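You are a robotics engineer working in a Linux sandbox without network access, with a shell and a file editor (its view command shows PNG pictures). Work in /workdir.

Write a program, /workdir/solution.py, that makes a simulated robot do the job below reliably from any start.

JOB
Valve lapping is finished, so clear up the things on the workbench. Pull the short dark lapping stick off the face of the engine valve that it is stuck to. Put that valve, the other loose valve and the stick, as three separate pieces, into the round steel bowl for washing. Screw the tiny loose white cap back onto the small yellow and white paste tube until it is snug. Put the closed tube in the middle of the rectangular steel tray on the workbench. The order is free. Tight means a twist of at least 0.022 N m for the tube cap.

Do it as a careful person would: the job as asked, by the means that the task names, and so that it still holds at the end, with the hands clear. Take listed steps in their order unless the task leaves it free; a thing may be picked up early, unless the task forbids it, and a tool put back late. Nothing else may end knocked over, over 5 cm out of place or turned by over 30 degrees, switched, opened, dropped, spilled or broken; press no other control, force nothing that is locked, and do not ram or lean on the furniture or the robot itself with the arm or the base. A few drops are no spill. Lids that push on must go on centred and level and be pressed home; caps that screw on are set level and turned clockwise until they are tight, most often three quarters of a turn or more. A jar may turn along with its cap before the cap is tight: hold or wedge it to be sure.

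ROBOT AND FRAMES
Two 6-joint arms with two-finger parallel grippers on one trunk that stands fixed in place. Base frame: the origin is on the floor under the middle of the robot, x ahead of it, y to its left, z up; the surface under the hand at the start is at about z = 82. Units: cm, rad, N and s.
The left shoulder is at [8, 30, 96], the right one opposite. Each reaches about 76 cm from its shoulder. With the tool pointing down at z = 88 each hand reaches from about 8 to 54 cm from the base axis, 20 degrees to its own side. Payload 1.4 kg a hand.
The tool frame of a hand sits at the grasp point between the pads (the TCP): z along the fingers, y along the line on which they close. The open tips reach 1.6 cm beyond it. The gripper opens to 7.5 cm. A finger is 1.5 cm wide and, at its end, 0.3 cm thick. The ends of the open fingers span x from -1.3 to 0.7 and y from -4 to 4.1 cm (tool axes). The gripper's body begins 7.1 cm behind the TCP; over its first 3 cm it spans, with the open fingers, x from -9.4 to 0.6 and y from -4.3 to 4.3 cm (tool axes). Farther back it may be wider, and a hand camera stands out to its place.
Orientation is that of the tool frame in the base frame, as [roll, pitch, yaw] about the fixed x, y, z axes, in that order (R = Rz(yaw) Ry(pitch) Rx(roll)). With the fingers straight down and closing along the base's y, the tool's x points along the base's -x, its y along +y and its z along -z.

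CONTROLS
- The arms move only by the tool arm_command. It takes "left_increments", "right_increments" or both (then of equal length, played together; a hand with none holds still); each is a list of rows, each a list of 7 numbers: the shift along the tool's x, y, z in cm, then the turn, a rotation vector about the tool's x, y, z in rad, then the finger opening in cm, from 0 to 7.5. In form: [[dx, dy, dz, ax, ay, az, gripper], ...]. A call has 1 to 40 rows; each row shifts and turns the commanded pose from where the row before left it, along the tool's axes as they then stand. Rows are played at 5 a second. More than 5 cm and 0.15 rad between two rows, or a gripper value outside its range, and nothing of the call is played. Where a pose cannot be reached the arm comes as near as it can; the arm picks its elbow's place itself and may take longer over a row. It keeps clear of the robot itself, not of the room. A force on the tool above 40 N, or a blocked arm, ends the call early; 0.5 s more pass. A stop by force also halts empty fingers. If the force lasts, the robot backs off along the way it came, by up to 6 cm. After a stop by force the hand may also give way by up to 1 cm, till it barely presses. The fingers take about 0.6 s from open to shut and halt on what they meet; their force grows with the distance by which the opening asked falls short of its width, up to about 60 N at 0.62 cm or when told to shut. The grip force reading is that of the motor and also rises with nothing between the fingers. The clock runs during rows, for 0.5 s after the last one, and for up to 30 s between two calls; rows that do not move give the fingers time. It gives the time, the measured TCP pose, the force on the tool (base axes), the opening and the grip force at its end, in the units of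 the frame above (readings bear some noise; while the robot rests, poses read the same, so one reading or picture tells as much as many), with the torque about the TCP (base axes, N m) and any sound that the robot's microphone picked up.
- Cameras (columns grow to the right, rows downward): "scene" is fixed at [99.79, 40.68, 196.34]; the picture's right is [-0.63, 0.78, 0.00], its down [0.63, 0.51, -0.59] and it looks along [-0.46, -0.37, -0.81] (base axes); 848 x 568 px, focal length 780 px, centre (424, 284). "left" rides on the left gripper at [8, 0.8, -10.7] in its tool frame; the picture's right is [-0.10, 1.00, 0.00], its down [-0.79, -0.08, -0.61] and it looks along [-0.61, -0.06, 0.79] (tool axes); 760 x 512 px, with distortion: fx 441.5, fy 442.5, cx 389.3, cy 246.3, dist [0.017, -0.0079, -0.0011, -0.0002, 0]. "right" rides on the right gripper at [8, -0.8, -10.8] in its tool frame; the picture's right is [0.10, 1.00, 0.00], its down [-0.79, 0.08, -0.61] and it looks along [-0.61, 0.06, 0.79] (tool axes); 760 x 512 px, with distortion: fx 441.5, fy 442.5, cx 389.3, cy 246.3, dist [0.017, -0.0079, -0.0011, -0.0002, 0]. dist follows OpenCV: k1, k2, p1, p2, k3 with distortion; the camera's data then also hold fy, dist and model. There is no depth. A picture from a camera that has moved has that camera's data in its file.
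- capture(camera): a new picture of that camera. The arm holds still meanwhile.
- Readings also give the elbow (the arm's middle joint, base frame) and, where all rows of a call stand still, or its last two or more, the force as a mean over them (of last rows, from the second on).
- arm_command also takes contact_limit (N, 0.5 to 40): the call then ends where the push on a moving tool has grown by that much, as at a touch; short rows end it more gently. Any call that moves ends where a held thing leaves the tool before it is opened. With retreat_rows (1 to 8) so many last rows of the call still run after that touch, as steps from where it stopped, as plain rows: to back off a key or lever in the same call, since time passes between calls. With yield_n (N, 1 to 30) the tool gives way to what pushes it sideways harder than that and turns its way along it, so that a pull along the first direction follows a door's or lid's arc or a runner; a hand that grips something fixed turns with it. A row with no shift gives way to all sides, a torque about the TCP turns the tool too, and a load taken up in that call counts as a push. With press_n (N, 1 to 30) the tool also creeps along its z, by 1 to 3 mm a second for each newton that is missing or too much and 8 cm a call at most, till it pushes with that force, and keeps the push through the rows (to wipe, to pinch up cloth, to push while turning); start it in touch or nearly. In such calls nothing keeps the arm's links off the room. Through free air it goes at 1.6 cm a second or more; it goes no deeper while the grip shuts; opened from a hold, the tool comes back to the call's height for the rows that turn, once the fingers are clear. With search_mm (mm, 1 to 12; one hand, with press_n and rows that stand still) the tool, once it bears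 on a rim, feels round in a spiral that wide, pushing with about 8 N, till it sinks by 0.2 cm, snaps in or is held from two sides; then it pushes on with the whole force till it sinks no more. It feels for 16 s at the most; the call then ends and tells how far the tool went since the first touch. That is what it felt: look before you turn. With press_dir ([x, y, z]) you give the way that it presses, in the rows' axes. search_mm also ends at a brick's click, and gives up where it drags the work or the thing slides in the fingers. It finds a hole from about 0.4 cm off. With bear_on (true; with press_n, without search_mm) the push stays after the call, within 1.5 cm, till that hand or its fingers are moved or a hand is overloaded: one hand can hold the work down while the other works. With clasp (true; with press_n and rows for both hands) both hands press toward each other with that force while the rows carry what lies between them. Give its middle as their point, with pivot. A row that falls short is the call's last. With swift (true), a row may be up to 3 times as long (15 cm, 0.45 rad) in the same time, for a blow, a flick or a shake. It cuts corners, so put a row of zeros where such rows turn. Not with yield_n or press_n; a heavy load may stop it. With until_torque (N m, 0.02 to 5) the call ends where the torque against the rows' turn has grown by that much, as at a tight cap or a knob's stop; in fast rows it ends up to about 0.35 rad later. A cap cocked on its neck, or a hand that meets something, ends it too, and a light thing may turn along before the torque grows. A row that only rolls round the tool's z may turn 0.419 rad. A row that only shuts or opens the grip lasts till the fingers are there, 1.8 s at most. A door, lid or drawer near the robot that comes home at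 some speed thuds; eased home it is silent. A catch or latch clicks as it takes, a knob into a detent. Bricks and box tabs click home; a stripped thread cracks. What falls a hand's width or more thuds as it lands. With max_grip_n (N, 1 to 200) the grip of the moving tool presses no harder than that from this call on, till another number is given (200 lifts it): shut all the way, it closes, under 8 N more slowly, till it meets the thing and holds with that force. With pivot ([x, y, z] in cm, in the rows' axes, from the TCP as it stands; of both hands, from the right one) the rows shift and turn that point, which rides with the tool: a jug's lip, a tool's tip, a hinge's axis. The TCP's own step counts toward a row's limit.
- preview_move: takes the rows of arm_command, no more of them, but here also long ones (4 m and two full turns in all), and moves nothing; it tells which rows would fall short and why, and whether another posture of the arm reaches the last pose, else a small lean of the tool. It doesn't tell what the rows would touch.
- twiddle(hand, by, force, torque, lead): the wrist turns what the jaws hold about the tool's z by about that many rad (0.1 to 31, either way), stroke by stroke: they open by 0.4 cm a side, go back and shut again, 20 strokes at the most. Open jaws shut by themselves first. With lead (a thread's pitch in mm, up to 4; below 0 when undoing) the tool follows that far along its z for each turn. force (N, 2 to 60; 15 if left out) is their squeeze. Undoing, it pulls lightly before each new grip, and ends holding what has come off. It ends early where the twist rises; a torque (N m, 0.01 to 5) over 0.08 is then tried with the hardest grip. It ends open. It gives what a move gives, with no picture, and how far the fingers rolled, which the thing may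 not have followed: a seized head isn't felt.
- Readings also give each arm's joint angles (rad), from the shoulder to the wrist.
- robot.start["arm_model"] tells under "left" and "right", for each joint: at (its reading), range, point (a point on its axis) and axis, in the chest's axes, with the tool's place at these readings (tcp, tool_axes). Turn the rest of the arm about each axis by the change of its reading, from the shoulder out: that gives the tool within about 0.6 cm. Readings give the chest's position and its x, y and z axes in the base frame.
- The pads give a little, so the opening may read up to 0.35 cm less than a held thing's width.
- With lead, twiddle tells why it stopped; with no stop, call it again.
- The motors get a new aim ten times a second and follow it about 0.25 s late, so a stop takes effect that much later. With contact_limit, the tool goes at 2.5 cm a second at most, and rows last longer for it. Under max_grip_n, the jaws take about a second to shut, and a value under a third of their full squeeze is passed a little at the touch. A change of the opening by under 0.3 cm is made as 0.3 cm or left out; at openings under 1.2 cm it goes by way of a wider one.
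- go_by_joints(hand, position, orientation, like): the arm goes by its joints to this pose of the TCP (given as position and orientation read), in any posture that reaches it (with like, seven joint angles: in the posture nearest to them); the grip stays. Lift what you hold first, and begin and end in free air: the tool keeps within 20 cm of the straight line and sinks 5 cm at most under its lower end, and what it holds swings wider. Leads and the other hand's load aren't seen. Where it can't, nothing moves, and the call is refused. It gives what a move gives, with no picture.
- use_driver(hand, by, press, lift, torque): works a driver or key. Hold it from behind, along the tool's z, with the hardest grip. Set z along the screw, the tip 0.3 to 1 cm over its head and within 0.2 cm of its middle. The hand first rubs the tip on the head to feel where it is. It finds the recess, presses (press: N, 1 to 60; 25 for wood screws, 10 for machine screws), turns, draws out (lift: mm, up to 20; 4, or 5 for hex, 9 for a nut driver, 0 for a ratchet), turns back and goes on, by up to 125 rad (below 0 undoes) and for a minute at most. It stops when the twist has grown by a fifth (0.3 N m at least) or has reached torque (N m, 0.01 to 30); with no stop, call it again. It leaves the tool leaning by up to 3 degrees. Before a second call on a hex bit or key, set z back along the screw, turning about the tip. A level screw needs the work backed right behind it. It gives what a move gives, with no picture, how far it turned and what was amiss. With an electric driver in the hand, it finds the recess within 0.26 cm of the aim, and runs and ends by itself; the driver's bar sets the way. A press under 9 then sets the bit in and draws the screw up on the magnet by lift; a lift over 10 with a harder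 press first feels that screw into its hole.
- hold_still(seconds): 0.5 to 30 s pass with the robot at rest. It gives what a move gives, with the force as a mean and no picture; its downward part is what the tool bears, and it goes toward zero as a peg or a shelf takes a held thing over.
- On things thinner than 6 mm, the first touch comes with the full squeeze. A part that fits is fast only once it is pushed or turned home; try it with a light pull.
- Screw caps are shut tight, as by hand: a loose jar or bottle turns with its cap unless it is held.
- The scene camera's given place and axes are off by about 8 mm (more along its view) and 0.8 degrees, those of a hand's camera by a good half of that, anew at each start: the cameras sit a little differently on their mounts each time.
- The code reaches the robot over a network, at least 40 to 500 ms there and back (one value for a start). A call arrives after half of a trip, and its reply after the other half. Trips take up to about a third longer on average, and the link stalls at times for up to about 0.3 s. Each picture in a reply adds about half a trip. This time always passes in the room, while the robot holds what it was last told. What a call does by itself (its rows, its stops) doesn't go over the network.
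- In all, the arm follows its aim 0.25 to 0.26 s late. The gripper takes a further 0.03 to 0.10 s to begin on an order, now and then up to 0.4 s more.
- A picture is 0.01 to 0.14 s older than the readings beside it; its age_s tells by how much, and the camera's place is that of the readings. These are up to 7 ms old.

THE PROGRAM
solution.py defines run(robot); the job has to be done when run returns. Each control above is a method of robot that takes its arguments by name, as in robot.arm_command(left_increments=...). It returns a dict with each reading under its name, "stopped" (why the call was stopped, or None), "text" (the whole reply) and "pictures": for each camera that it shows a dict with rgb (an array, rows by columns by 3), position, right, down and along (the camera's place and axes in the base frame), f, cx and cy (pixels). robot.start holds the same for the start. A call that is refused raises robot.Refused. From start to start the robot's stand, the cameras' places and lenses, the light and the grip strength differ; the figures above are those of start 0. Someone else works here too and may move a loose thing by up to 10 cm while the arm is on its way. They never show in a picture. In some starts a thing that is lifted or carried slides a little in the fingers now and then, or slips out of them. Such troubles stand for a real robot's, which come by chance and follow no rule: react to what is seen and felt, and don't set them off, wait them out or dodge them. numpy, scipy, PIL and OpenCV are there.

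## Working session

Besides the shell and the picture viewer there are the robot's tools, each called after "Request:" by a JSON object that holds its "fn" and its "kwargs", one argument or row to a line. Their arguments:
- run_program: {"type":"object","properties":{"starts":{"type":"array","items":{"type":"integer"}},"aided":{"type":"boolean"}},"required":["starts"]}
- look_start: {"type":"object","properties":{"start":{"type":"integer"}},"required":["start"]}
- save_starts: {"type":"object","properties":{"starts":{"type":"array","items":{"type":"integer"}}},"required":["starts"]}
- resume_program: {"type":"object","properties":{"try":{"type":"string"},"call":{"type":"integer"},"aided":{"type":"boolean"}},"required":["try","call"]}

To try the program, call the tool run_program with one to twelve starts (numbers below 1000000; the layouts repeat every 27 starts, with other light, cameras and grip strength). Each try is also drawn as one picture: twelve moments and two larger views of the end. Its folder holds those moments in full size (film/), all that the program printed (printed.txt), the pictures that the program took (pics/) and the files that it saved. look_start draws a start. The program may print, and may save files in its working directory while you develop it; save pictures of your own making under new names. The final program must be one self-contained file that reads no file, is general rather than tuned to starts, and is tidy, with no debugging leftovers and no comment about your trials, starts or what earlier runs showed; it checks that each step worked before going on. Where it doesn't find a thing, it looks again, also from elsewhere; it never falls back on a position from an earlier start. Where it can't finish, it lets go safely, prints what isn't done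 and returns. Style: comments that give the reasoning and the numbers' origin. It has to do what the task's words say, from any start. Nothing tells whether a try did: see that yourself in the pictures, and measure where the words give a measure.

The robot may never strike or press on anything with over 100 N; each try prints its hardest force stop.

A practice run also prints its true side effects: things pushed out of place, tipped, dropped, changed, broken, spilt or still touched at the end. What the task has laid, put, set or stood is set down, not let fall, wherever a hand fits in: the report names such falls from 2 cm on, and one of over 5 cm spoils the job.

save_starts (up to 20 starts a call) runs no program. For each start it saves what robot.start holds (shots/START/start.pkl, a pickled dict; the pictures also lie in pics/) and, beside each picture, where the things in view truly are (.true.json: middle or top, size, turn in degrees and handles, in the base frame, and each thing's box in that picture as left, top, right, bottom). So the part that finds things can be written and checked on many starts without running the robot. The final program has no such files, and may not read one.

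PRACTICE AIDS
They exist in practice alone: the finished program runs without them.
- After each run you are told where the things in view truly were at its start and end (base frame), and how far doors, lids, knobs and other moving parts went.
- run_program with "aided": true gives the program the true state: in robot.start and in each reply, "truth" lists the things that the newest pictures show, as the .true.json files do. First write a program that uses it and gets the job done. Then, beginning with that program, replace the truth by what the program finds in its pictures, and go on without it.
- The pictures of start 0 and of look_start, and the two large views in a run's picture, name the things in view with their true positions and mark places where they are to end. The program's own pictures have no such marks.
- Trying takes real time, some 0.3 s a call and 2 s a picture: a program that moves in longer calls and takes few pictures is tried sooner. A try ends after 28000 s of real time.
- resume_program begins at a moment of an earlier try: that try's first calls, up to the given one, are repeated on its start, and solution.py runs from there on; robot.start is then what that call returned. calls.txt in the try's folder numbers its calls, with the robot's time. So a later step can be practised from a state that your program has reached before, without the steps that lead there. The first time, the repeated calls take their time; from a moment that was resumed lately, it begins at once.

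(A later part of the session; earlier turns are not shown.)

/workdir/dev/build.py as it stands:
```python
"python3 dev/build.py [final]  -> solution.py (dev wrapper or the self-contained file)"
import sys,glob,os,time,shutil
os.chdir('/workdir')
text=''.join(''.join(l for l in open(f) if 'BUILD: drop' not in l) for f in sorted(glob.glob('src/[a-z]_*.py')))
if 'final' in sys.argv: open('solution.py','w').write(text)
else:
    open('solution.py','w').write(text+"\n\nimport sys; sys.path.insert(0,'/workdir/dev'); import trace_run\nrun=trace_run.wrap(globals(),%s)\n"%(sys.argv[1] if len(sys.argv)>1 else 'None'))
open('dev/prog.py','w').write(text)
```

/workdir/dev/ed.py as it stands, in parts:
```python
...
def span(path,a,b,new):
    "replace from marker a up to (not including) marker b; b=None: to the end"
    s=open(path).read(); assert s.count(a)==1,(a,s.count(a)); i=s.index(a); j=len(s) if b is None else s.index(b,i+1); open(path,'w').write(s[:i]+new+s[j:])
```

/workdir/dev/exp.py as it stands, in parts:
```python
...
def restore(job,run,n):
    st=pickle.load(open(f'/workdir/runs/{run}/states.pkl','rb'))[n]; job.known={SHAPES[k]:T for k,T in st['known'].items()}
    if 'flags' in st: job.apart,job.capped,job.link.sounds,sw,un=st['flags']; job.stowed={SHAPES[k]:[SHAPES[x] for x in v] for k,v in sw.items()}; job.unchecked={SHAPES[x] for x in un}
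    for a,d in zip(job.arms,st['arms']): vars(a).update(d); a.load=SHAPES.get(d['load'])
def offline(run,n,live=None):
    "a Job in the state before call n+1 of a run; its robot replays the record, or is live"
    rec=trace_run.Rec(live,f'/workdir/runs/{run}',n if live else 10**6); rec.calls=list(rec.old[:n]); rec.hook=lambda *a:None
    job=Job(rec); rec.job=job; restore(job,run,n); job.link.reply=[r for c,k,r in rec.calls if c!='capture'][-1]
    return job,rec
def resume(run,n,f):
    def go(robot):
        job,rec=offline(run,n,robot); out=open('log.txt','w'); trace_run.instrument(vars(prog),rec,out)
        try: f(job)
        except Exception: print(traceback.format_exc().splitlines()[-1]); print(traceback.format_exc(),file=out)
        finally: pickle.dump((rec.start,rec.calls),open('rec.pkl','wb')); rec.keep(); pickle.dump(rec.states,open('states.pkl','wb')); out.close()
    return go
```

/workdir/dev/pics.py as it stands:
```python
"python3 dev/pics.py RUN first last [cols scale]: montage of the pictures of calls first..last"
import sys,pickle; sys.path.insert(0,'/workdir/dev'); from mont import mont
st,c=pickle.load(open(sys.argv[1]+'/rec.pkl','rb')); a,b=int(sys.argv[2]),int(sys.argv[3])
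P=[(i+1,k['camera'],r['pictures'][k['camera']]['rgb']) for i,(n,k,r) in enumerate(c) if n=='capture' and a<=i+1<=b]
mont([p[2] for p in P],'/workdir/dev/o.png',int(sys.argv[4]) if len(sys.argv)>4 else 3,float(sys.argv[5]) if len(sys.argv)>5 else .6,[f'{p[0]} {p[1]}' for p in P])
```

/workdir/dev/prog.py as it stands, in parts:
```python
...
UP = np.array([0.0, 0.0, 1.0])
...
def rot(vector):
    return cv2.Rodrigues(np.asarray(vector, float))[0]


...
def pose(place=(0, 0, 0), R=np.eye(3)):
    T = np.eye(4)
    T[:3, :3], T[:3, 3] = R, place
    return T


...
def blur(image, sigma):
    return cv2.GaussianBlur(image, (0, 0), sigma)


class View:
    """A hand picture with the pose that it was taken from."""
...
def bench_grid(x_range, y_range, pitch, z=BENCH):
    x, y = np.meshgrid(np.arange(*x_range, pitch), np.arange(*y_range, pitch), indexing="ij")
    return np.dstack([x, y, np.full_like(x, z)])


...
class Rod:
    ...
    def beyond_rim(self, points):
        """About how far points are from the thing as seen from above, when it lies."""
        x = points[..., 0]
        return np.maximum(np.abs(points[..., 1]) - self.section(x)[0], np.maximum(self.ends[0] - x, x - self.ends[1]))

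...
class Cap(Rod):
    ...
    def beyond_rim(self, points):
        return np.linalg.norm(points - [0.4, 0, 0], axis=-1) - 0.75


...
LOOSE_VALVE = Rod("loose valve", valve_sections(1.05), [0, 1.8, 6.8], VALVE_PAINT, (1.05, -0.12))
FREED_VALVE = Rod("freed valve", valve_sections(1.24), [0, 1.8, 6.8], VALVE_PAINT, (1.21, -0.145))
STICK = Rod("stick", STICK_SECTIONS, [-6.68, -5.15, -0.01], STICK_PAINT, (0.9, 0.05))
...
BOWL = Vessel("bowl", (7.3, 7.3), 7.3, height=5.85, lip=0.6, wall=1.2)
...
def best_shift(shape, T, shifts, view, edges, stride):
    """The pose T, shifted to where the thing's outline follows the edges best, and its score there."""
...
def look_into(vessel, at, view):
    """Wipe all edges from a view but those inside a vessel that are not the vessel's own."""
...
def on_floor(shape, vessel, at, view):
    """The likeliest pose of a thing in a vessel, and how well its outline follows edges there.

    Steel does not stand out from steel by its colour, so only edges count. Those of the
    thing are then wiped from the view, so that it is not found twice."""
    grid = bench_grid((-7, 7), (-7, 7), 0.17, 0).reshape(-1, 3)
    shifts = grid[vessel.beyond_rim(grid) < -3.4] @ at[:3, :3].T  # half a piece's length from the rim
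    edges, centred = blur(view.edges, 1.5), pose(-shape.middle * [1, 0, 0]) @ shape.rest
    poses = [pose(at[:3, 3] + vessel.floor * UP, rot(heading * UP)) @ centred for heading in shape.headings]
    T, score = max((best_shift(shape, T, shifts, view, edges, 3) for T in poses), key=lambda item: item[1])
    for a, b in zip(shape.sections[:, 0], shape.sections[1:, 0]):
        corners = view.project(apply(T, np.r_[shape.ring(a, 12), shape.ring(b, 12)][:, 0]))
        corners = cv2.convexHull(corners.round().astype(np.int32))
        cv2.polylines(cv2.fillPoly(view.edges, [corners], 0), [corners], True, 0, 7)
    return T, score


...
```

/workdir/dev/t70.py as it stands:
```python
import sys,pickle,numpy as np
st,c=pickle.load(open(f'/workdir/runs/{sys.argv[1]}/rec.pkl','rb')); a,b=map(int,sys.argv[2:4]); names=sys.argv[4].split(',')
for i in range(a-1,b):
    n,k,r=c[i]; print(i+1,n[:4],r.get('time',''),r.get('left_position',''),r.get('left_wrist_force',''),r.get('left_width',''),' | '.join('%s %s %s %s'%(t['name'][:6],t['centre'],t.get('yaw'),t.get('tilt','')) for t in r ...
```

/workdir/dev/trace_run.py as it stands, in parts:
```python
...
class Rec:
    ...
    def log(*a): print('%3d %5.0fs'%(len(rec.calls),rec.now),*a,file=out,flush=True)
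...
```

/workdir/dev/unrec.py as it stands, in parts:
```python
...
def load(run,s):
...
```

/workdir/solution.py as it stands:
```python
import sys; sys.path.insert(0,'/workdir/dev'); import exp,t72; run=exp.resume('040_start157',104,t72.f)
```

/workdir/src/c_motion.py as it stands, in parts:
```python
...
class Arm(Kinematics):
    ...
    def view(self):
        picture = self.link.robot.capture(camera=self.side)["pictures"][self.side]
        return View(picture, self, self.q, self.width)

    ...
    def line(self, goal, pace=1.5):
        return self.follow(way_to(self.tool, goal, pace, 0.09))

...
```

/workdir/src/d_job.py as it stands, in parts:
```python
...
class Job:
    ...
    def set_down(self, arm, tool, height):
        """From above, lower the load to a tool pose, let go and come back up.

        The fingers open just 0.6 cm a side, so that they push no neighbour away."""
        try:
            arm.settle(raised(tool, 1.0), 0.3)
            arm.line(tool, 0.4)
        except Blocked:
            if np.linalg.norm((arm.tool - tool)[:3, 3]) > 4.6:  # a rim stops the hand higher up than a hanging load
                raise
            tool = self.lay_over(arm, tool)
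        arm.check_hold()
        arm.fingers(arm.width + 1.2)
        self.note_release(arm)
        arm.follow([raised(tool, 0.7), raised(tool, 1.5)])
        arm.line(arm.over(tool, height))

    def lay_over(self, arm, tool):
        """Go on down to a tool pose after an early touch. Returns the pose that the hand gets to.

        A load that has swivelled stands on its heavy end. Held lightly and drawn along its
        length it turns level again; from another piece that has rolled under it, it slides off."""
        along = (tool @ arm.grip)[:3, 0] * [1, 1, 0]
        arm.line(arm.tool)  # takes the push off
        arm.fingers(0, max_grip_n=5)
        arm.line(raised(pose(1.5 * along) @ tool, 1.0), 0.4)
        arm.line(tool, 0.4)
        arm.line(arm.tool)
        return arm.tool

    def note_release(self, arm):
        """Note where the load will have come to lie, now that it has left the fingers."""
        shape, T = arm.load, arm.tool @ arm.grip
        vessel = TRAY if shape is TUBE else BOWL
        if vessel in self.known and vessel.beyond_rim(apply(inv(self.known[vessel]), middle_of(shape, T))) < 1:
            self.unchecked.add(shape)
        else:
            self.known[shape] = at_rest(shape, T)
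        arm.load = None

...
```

```bash
cd /workdir; cut -c1-200 runs/041_start157/log.txt | head -50; timeout 100 python3 dev/t70.py 041_start157 104 123 intake,bowl | cut -c1-230; timeout 100 python3 dev/pics.py runs/041_start157 104 130 3 0.6
```

```text
104     0s stow left freed valve bowl -2.20
104     0s take left freed valve
104     0s put_into left bowl -2.20
106   263s    search bowl [66.95 33.4   0.  ] 0.87 [0]
106   263s set_down left T[65.84 31.32 85.35] x[-0.8  -0.21 -0.56] 9.85
108   268s lay_over left T[65.84 31.32 85.35] x[-0.8  -0.21 -0.56]
110   270s    fingers left w 0.43 [1]
114   277s    fingers left w 1.64 [1]
116   280s seen_in bowl freed valve
116   280s look_at [66.95 33.4  82.  ] 28 -2
118   285s    search bowl [67.02 33.33  0.  ] 0.88 [0]
118   285s    on_floor stick [ 0.31 -0.54  1.23 -0.35] 0.50 [0]
118   285s    on_floor loose valve [ 0.8   2.36  1.14 -0.28] 0.54 [0]
118   285s    on_floor freed valve [ 2.67 -0.57  1.22  0.98] 0.19 [0]
118   285s look_at [67.02 33.33 82.  ] 28 2
121   306s    search bowl [66.98 33.4   0.  ] 0.87 [0]
121   306s    on_floor stick [ 0.31 -0.54  1.23 -0.35] 0.52 [0]
121   306s    on_floor loose valve [ 0.8   2.19  1.14 -0.28] 0.59 [0]
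121   306s    on_floor freed valve [-2.91 -2.37  1.22 -1.75] 0.25 [0]
121   306s look_at [66.98 33.4  82.  ] 28 0
123   322s    search bowl [66.91 33.57  0.  ] 0.91 [0]
123   322s    on_floor stick [ 0.48 -0.54  1.23 -0.35] 0.27 [0]
123   322s    on_floor loose valve [ 0.63  2.02  1.14 -0.21] 0.18 [0]
123   322s    on_floor freed valve [ 2.31 -3.09  1.22 -0.14] 0.22 [0]
123   322s   SETBACK in seen_in the freed valve is not seen in the bowl
Traceback (most recent call last):
  File "/workdir/dev/exp.py", line 16, in go
    try: f(job)
         ~^^^^^
  File "/workdir/dev/t72.py", line 3, in f
    job.stow(job.left,FREED_VALVE,BOWL,-2.2); print('stowed')
    ~~~~~~~~^^^^^^^^^^^^^^^^^^^^^^^^^^^^^^^^
  File "/workdir/dev/trace_run.py", line 44, in g
    try: r=f(*a,**k)
           ~^^^^^^^^
  File "/workdir/dev/prog.py", line 1516, in stow
    T = self.seen_in(vessel, shape)
  File "/workdir/dev/trace_run.py", line 83, in si2
    r=si(job,ve,sh)
  File "/workdir/dev/trace_run.py", line 44, in g
    try: r=f(*a,**k)
           ~^^^^^^^^
  File "/workdir/dev/prog.py", line 1228, in seen_in
    raise Setback(f"the {shape.name} is not seen in the {vessel.name}")
prog.Setback: the freed valve is not seen in the bowl

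104 capt     intake [65.2, 31.5, 91.5] -47.0 162 | steel  [67.3, 33.8, 85.0] -97.0 0 
105 arm_ 263.4 [63.46, 31.39, 95.67] [-4.0, -0.3, -0.7] 0.35 intake [64.7, 31.4, 93.8] -48.0 162 | steel  [67.3, 33.8, 85.0] -97.0 0 
106 capt     intake [64.7, 31.4, 93.8] -48.0 162 | steel  [67.3, 33.8, 85.0] -97.0 0 
107 arm_ 267.1 [67.22, 31.37, 87.8] [-13.1, -0.5, 1.8] 0.35 intake [68.4, 31.7, 86.0] -48.0 162 | steel  [67.3, 33.8, 85.0] -97.0 0 
108 arm_ 268.0 [67.38, 31.62, 87.85] [8.8, 0.5, 4.7] 0.35 intake [68.5, 31.7, 86.0] -48.0 161 | steel  [67.3, 33.8, 85.0] -97.0 0 
109 arm_ 268.9 [67.55, 31.58, 87.94] [-0.2, -1.2, 0.3] 0.35 intake [68.7, 31.7, 86.0] -48.0 161 | steel  [67.3, 33.8, 85.0] -97.0 0 
110 arm_ 269.9 [67.58, 31.63, 87.99] [15.1, 1.4, 1.4] 0.43 intake [68.7, 31.8, 86.0] -49.0 161 | steel  [67.3, 33.8, 85.0] -97.0 0 
111 arm_ 271.8 [68.84, 31.57, 87.82] [6.5, 0.5, 2.4] 0.43 intake [69.8, 31.9, 86.0] -52.0 151 | steel  [67.3, 33.8, 85.0] -97.0 0 
112 arm_ 274.4 [67.9, 31.59, 87.38] [-5.8, -1.2, 1.6] 0.47 intake [69.1, 31.9, 86.0] -53.0 160 | steel  [67.3, 33.8, 85.0] -97.0 0 
113 arm_ 275.4 [68.02, 31.71, 87.61] [10.4, 0.4, 0.2] 0.47 intake [69.2, 31.8, 86.1] -53.0 161 | steel  [67.3, 33.8, 85.0] -97.0 0 
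114 arm_ 276.6 [67.95, 31.62, 87.48] [-1.8, -0.2, -0.3] 1.64 intake [68.5, 31.4, 85.9] -50.0 171 | steel  [67.3, 33.8, 85.0] -97.0 0 
115 arm_ 277.6 [68.08, 31.78, 89.45] [6.6, -0.4, -1.8] 1.64 intake [68.4, 31.2, 85.9] -50.0 175 | steel  [67.3, 33.8, 85.0] -97.0 0 
116 arm_ 279.5 [64.99, 31.54, 97.39] [11.3, 1.0, 1.4] 1.64 intake [68.4, 30.9, 85.8] -50.0 180 | steel  [67.3, 33.8, 85.0] -97.0 0 
117 arm_ 285.2 [62.61, 30.72, 96.15] [13.5, 0.9, 2.7] 1.64 intake [68.4, 30.9, 85.8] -50.0 180 | steel  [67.3, 33.8, 85.0] -97.0 0 
118 capt     intake [68.4, 30.9, 85.8] -50.0 180 | steel  [67.3, 33.8, 85.0] -97.0 0 
119 arm_ 302.8 [60.4, 36.36, 95.78] [-12.6, -0.3, -3.5] 1.64 intake [68.4, 30.9, 85.8] -50.0 180 | steel  [67.3, 33.8, 85.0] -97.0 0 
120 arm_ 305.9 [62.59, 35.77, 96.33] [-10.8, -1.0, -4.0] 1.64 intake [68.4, 30.9, 85.8] -50.0 180 | steel  [67.3, 33.8, 85.0] -97.0 0 
121 capt     intake [68.4, 30.9, 85.8] -50.0 180 | steel  [67.3, 33.8, 85.0] -97.0 0 
122 arm_ 321.8 [58.03, 33.03, 93.82] [2.7, -0.5, -0.1] 1.64 intake [68.4, 30.9, 85.8] -50.0 180 | steel  [67.3, 33.8, 85.0] -97.0 0 
123 capt     intake [68.4, 30.9, 85.8] -50.0 180 | steel  [67.3, 33.8, 85.0] -97.0 0 
```

View /workdir/dev/o.png

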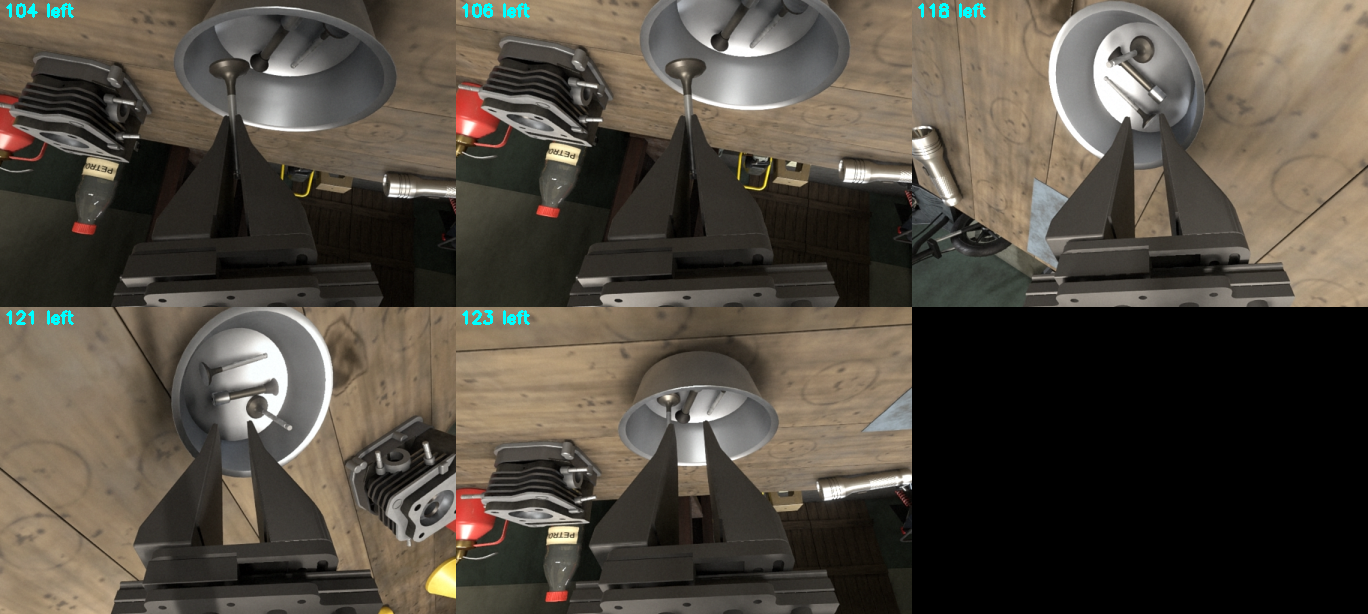

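```bash
cd /workdir; cat > /tmp/e2.py <<'E'
import sys; sys.path.insert(0,'/workdir/dev'); from ed import *
span(D,"    def lay_over(self, arm, tool):","    def note_release(self, arm):","")
sub(D,'''        except Blocked:
            if np.linalg.norm((arm.tool - tool)[:3, 3]) > 4.6:  # a rim stops the hand higher up than a hanging load
                raise
            tool = self.lay_over(arm, tool)
''','''        except Blocked:
            # A load that has swivelled, or meets another piece, touches down up to 4 cm early
            # and is let go there. A rim would stop the hand higher up.
            if np.linalg.norm((arm.tool - tool)[:3, 3]) > 4.6:
                raise
            tool = arm.tool
            arm.line(tool)  # takes the push off
''')
sub(B,'''    poses = [pose(at[:3, 3] + vessel.floor * UP, rot(heading * UP)) @ centred for heading in shape.headings]
''','''    poses = [rot(heading * UP) for heading in shape.headings]
''') if 0 else None
sub(B,'''    edges, centred = blur(view.edges, 1.5), pose(-shape.middle * [1, 0, 0]) @ shape.rest
    poses = [pose(at[:3, 3] + vessel.floor * UP, rot(heading * UP)) @ centred for heading in shape.headings]
''','''    edges, centred = blur(view.edges, 1.5), pose(-shape.middle * [1, 0, 0]) @ shape.rest
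    floor = at[:3, 3] + vessel.floor * UP
    poses = [pose(floor, rot(heading * UP)) @ centred for heading in shape.headings]
    if shape in (LOOSE_VALVE, FREED_VALVE):  # one that was let go hanging stands on its head
        poses.append(pose(floor, rot([0, -np.pi / 2, 0])))
''')
E
python3 /tmp/e2.py; python3 dev/build.py; sed -n 80,100p dev/trace_run.py
cat > dev/t73.py <<'E'
"standing-valve scores in recorded seen_in pictures"
import sys,glob,re,gc; sys.path.insert(0,'/workdir/dev'); from exp import *
np.set_printoptions(precision=2,suppress=True,linewidth=220)
def standing(shape,at,view):
    grid = bench_grid((-7, 7), (-7, 7), 0.17, 0).reshape(-1, 3); shifts = grid[BOWL.beyond_rim(grid) < -3.4] @ at[:3, :3].T
    T,s=best_shift(shape,pose(at[:3,3]+.5*UP,rot([0,-np.pi/2,0])),shifts,view,blur(view.edges,1.5),3); return s
for d in sorted(sum((glob.glob(f'/workdir/runs/{p}*') for p in sys.argv[1:]),[])):
    run=d.split('/')[-1]; L=open(d+'/log.txt').read()
    todo={}
    for m in re.finditer(r'^ *(\d+) +\d+s +on_floor (stick|loose valve|freed valve)',L,re.M): todo.setdefault(int(m[1]),[]).append(SHAPES[m[2]])
    job,rec=offline(run,max(todo)) if run[:3]!='041' else offline(run,118); S=pickle.load(open(d+'/states.pkl','rb')); out=[]
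    for n,pieces in todo.items():
        restore(job,run,n) if n in S else None; job.link.reply=[r for c,k,r in rec.old[:n] if c!='capture'][-1]; arm=job.left
        if 'left' not in rec.old[n-1][2]['pictures']: arm=job.right
        v=View(rec.old[n-1][2]['pictures'][arm.side],arm,arm.q,arm.width); at=job.known[BOWL]; look_into(BOWL,at,v); txt=''
        for p in pieces:
            s0=standing(p,at,v) if p is not STICK else 0
            T,s=on_floor(p,BOWL,at,v); txt+=' %s %.2f%s(%.2f)'%(p.name[0],s,'S' if T[2,0]>.9 else '',s0)
        out.append('%d%s rest %.2f %.2f'%(n,txt,standing(LOOSE_VALVE,at,v),standing(FREED_VALVE,at,v)))
    print(run,' | '.join(out),flush=True); del job,rec,S; gc.collect()
E
timeout 550 python3 dev/t73.py 041_ 040_start15 040_start160
```

```text
    def of2(*a): last[:]=a; return of(*a)
    G['on_floor']=of2
    def si2(job,ve,sh):
        r=si(job,ve,sh)
        if last: log('   (negative test)'); of(G['FREED_VALVE'] if ve.name=='bowl' else sh,*last[1:])
        return r
    J.seen_in=si2
    def ms(r,job,things,*a,**k):
        o=[]
        for (sh,_,_,arm),T,f in zip(things,*r):
            g=inv(arm.tool)@T; o.append('%s in %s %s x%s fit %.2f'%(sh.name,arm.side,g[:3,3],g[:3,0].round(3),f))
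        if len(things)==2:
            k=int(things[0][0].name=='cap'); D=inv(r[0][k])@r[0][1-k]; o.append('cap on tube %s tilt %.1f'%(D[:3,3].round(3),np.degrees(np.arccos(min(1,D[0,0])))))
        return ' | '.join(o)+' e %s'%job.right.offset
    after(J,'measure',ms)
def wrap(G,replay):
    inner=G['run']
    def run(robot):
        rec=Rec(robot,*(replay or ())); out=open('log.txt','w'); instrument(G,rec,out); import faults; faults.install(G)
        try: inner(rec)
        except Exception: print(traceback.format_exc().splitlines()[-1]); print(traceback.format_exc(),file=out)
040_start153 42 l 0.55(0.13) f 0.21(0.12) rest 0.10 0.10 | 88 s 0.59(0.00) l 0.55(0.12) f 0.19(0.15) rest 0.08 0.09 | 104 s 0.55(0.00) l 0.55(0.14) f 0.51(0.15) f 0.18(0.15) rest 0.15 0.13
040_start156 42 l 0.53(0.12) f 0.20(0.12) rest 0.09 0.09 | 83 s 0.51(0.00) l 0.56(0.16) f 0.19(0.11) rest 0.12 0.11 | 99 s 0.52(0.00) l 0.55(0.14) f 0.51(0.11) f 0.19(0.10) rest 0.07 0.09
040_start157 44 l 0.53(0.14) f 0.19(0.11) rest 0.08 0.10 | 88 s 0.56(0.00) l 0.54(0.11) f 0.23(0.12) rest 0.08 0.09
040_start158 43 l 0.54(0.12) f 0.20(0.11) rest 0.09 0.08 | 84 s 0.52(0.00) l 0.49(0.13) f 0.18(0.14) rest 0.07 0.07 | 100 s 0.52(0.00) l 0.53(0.16) f 0.47(0.15) f 0.16(0.14) rest 0.07 0.07
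040_start159 42 l 0.56(0.13) f 0.24(0.12) rest 0.08 0.09 | 84 s 0.56(0.00) l 0.54(0.13) f 0.21(0.10) rest 0.11 0.10 | 101 s 0.54(0.00) l 0.56(0.13) f 0.49(0.10) f 0.18(0.10) rest 0.07 0.07
040_start160 42 l 0.58(0.14) f 0.20(0.11) rest 0.12 0.11 | 89 s 0.55(0.00) l 0.58(0.16) f 0.19(0.11) rest 0.12 0.11 | 105 s 0.54(0.00) l 0.58(0.15) f 0.54(0.10) f 0.16(0.10) rest 0.08 0.09
041_start157 118 s 0.50(0.00) l 0.54(0.24) f 0.30S(0.30) rest 0.09 0.11 | 121 s 0.52(0.00) l 0.59(0.46) f 0.48S(0.48) rest 0.19 0.19 | 123 s 0.27(0.00) l 0.18(0.17) f 0.22(0.19) rest 0.09 0.09
```

```bash
cd /workdir; cat > solution.py <<'E'
import sys; sys.path.insert(0,'/workdir/dev'); import exp,t72; run=exp.resume('040_start157',98,t72.f)
E
```

```text
(no output)
```

Request:
{"fn": "resume_program", "kwargs": {
  "try": "040_start157",
  "call": 98,
  "aided": true
}}

```text
start 157: the program ran to its end; ended at 286 s after 12 calls; force stops 0; side effects: none; picture: runs/042_start157/film.png
truly, at the start (base frame, cm): intake valve middle [51.9, 15.4, 83.5], turned -90.0 degrees; steel wash bowl middle [63.0, 28.0, 85.0], turned -90.0 degrees; exhaust valve middle [47.9, 25.2, 82.6], turned 148.0 degrees; lapping stick middle [45.9, 18.2, 82.9], turned -90.0 degrees; valve paste tube middle [45.0, -6.1, 82.9], turned 90.0 degrees; small steel tray middle [61.0, -12.0, 84.0], turned -90.0 degrees; wire brush middle [42.4, -38.6, 82.8], turned -90.0 degrees; tube cap middle [45.0, 10.0, 82.4], turned -90.0 degrees; paint brush middle [65.0, -38.0, 82.7], turned -70.0 degrees
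truly, at the end (base frame, cm): intake valve middle [65.1, 26.6, 83.4], turned -63.0 degrees; steel wash bowl middle [63.0, 28.0, 85.0], turned -90.0 degrees; exhaust valve middle [63.4, 30.3, 83.1], turned -19.0 degrees; lapping stick middle [63.5, 29.0, 83.2], turned -94.0 degrees; valve paste tube middle [45.0, -6.1, 82.9], turned 90.0 degrees; small steel tray middle [61.0, -12.0, 84.0], turned -90.0 degrees; wire brush middle [42.4, -38.6, 82.8], turned -90.0 degrees; tube cap middle [45.0, 10.0, 82.4], turned -90.0 degrees; left workbench drawer middle [49.7, 36.7, 67.0], slid to 0.0 (shut 0.0, open 32.0); cylinder head middle [83.4, 9.5, 86.5], turned 180.0 degrees; right workbench drawer middle [49.7, -21.8, 67.0], slid to 0.0 (shut 0.0, open 32.0); paint brush middle [65.0, -38.0, 82.7], turned -70.0 degrees
truly, parts that move: left workbench drawer slides from 0 (shut) to 320 (open) mm: 0 at the start, 0 to 0 on the way, 0 at the end; right workbench drawer slides from 0 (shut) to 320 (open) mm: 0 at the start, 0 to 0 on the way, 0 at the end
stowed
```

```bash
cd /workdir; cut -c1-200 runs/042_start157/log.txt | head -30; timeout 100 python3 dev/t70.py 042_start157 98 110 intake,bowl | cut -c1-230
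```

```text
 98     0s stow left freed valve bowl -2.20
 98     0s take left freed valve
 98     0s put_into left bowl -2.20
100   250s    search bowl [62.56 27.63  0.  ] 0.92 [0]
100   250s set_down left T[61.44 25.71 84.91] x[-0.91 -0.14 -0.39] 9.85
103   256s    fingers left w 1.52 [1]
105   259s seen_in bowl freed valve
105   259s look_at [62.56 27.63 82.  ] 28 -2
107   265s    search bowl [62.59 27.39  0.  ] 0.90 [0]
107   265s    on_floor stick [ 0.65  1.5   1.23 -0.14] 0.48 [0]
107   265s    on_floor loose valve [ 2.16 -1.4   1.14  0.49] 0.55 [0]
107   265s    on_floor freed valve [0.1  0.31 1.22 0.07] 0.35 [0]
107   265s look_at [62.59 27.39 82.  ] 28 2
110   286s    search bowl [62.63 27.61  0.  ] 0.87 [0]
110   286s    on_floor stick [ 0.65  1.16  1.23 -0.14] 0.50 [0]
110   286s    on_floor loose valve [ 2.16 -1.57  1.14  0.42] 0.58 [0]
110   286s    on_floor freed valve [ 0.44  2.52  1.22 -0.14] 0.42 [0]
110   286s    (negative test)
110   286s    on_floor freed valve [-1.38 -1.87  1.22 -1.88] 0.21 [0]
98 arm_ 245.7 [38.62, 5.32, 86.64] [-0.6, 0.0, -2.4] 0.35 intake [39.0, 5.4, 85.2] -140.0 82 | steel  [63.0, 28.0, 85.0] -90.0 0 
99 arm_ 250.4 [59.43, 26.14, 94.49] [9.7, -0.7, 3.0] 0.31 intake [60.3, 25.8, 92.2] -62.0 155 | steel  [63.0, 28.0, 85.0] -90.0 0 
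100 capt     intake [60.2, 25.8, 92.1] -62.0 155 | steel  [63.0, 28.0, 85.0] -90.0 0 
101 arm_ 254.0 [63.24, 25.72, 87.61] [-10.0, -0.6, 0.9] 0.31 intake [63.8, 25.8, 85.7] -65.0 136 | steel  [63.0, 28.0, 85.0] -90.0 0 
102 arm_ 254.8 [63.36, 25.72, 87.66] [12.1, -0.9, 2.0] 0.31 intake [63.9, 25.8, 85.6] -66.0 133 | steel  [63.0, 28.0, 85.0] -90.0 0 
103 arm_ 256.0 [63.35, 25.72, 87.63] [4.9, -0.3, 0.2] 1.52 intake [65.1, 26.6, 83.4] -63.0 86 | steel  [63.0, 28.0, 85.0] -90.0 0 
104 arm_ 257.1 [63.08, 25.7, 88.83] [-6.2, 0.2, -2.2] 1.52 intake [65.1, 26.6, 83.4] -63.0 86 | steel  [63.0, 28.0, 85.0] -90.0 0 
105 arm_ 259.1 [60.36, 26.02, 97.82] [0.9, 0.6, -1.0] 1.52 intake [65.1, 26.6, 83.4] -63.0 86 | steel  [63.0, 28.0, 85.0] -90.0 0 
106 arm_ 264.9 [59.4, 25.33, 96.35] [-2.1, 1.3, -3.0] 1.52 intake [65.1, 26.6, 83.4] -63.0 86 | steel  [63.0, 28.0, 85.0] -90.0 0 
107 capt     intake [65.1, 26.6, 83.4] -63.0 86 | steel  [63.0, 28.0, 85.0] -90.0 0 
108 arm_ 282.6 [57.75, 31.04, 96.49] [0.0, 0.7, -0.9] 1.52 intake [65.1, 26.6, 83.4] -63.0 86 | steel  [63.0, 28.0, 85.0] -90.0 0 
109 arm_ 285.7 [59.99, 30.29, 97.23] [4.8, -0.2, 1.3] 1.52 intake [65.1, 26.6, 83.4] -63.0 86 | steel  [63.0, 28.0, 85.0] -90.0 0 
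110 capt     intake [65.1, 26.6, 83.4] -63.0 86 | steel  [63.0, 28.0, 85.0] -90.0 0 
```

```bash
cd /workdir; cp -r src dev/src_042
cat > dev/t74.py <<'E'
"width changes while holding"
import sys,glob,gc,pickle
for d in sorted(sum((glob.glob(f'/workdir/runs/{p}_start*') for p in sys.argv[1:]),[])):
    st,c=pickle.load(open(d+'/rec.pkl','rb')); S=pickle.load(open(d+'/states.pkl','rb')); out=[]
    for i,(n,k,r) in enumerate(c):
        if n!='arm_command' or not S.get(i): continue
        for a,side in enumerate(('left','right')):
            s=S[i]['arms'][a]
            if s['load'] and s['opening']==0 and abs(r[side+'_width']-s['load_width'])>.07+.1*(s['load']=='tube'): out.append('%d %s %.2f>%.2f'%(i+1,s['load'][:5],s['load_width'],r[side+'_width']))
    print(d.split('/')[-1],'; '.join(out[:8]),len(out)); del c,S; gc.collect()
E
timeout 300 python3 dev/t74.py 032 039 040; python3 dev/build.py
```

```text
032_start120  0
032_start121  0
032_start122 124 tube 2.59>0.00; 193 cap 1.41>1.22 2
032_start123 53 stick 0.67>0.00; 232 tube 2.76>2.57; 234 tube 2.76>2.57; 235 tube 2.76>2.57 4
032_start124  0
032_start125 188 cap 1.44>1.24; 198 tube 2.68>2.44; 199 tube 2.68>2.44; 201 tube 2.68>2.44; 202 tube 2.68>2.44 5
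032_start126  0
032_start127 182 cap 1.42>0.00; 193 cap 1.42>0.00 2
032_start128  0
032_start129 51 stick 0.66>0.00 1
039_start124  0
039_start140  0
039_start141  0
039_start142  0
039_start143  0
039_start144  0
039_start146  0
039_start151  0
039_start152  0
040_start153  0
040_start156  0
040_start157 150 freed 0.35>0.51 1
040_start158  0
040_start159 180 cap 1.43>1.30; 190 cap 1.41>0.00 2
040_start160  0
040_start161 157 tube 2.68>2.50; 158 tube 2.68>2.50; 159 tube 2.68>2.50; 160 tube 2.68>2.50; 161 tube 2.68>2.50; 162 tube 2.68>2.50; 163 tube 2.68>2.50; 164 tube 2.68>2.50 32
040_start162  0
040_start163 184 cap 1.44>1.15 1
040_start164  0
```

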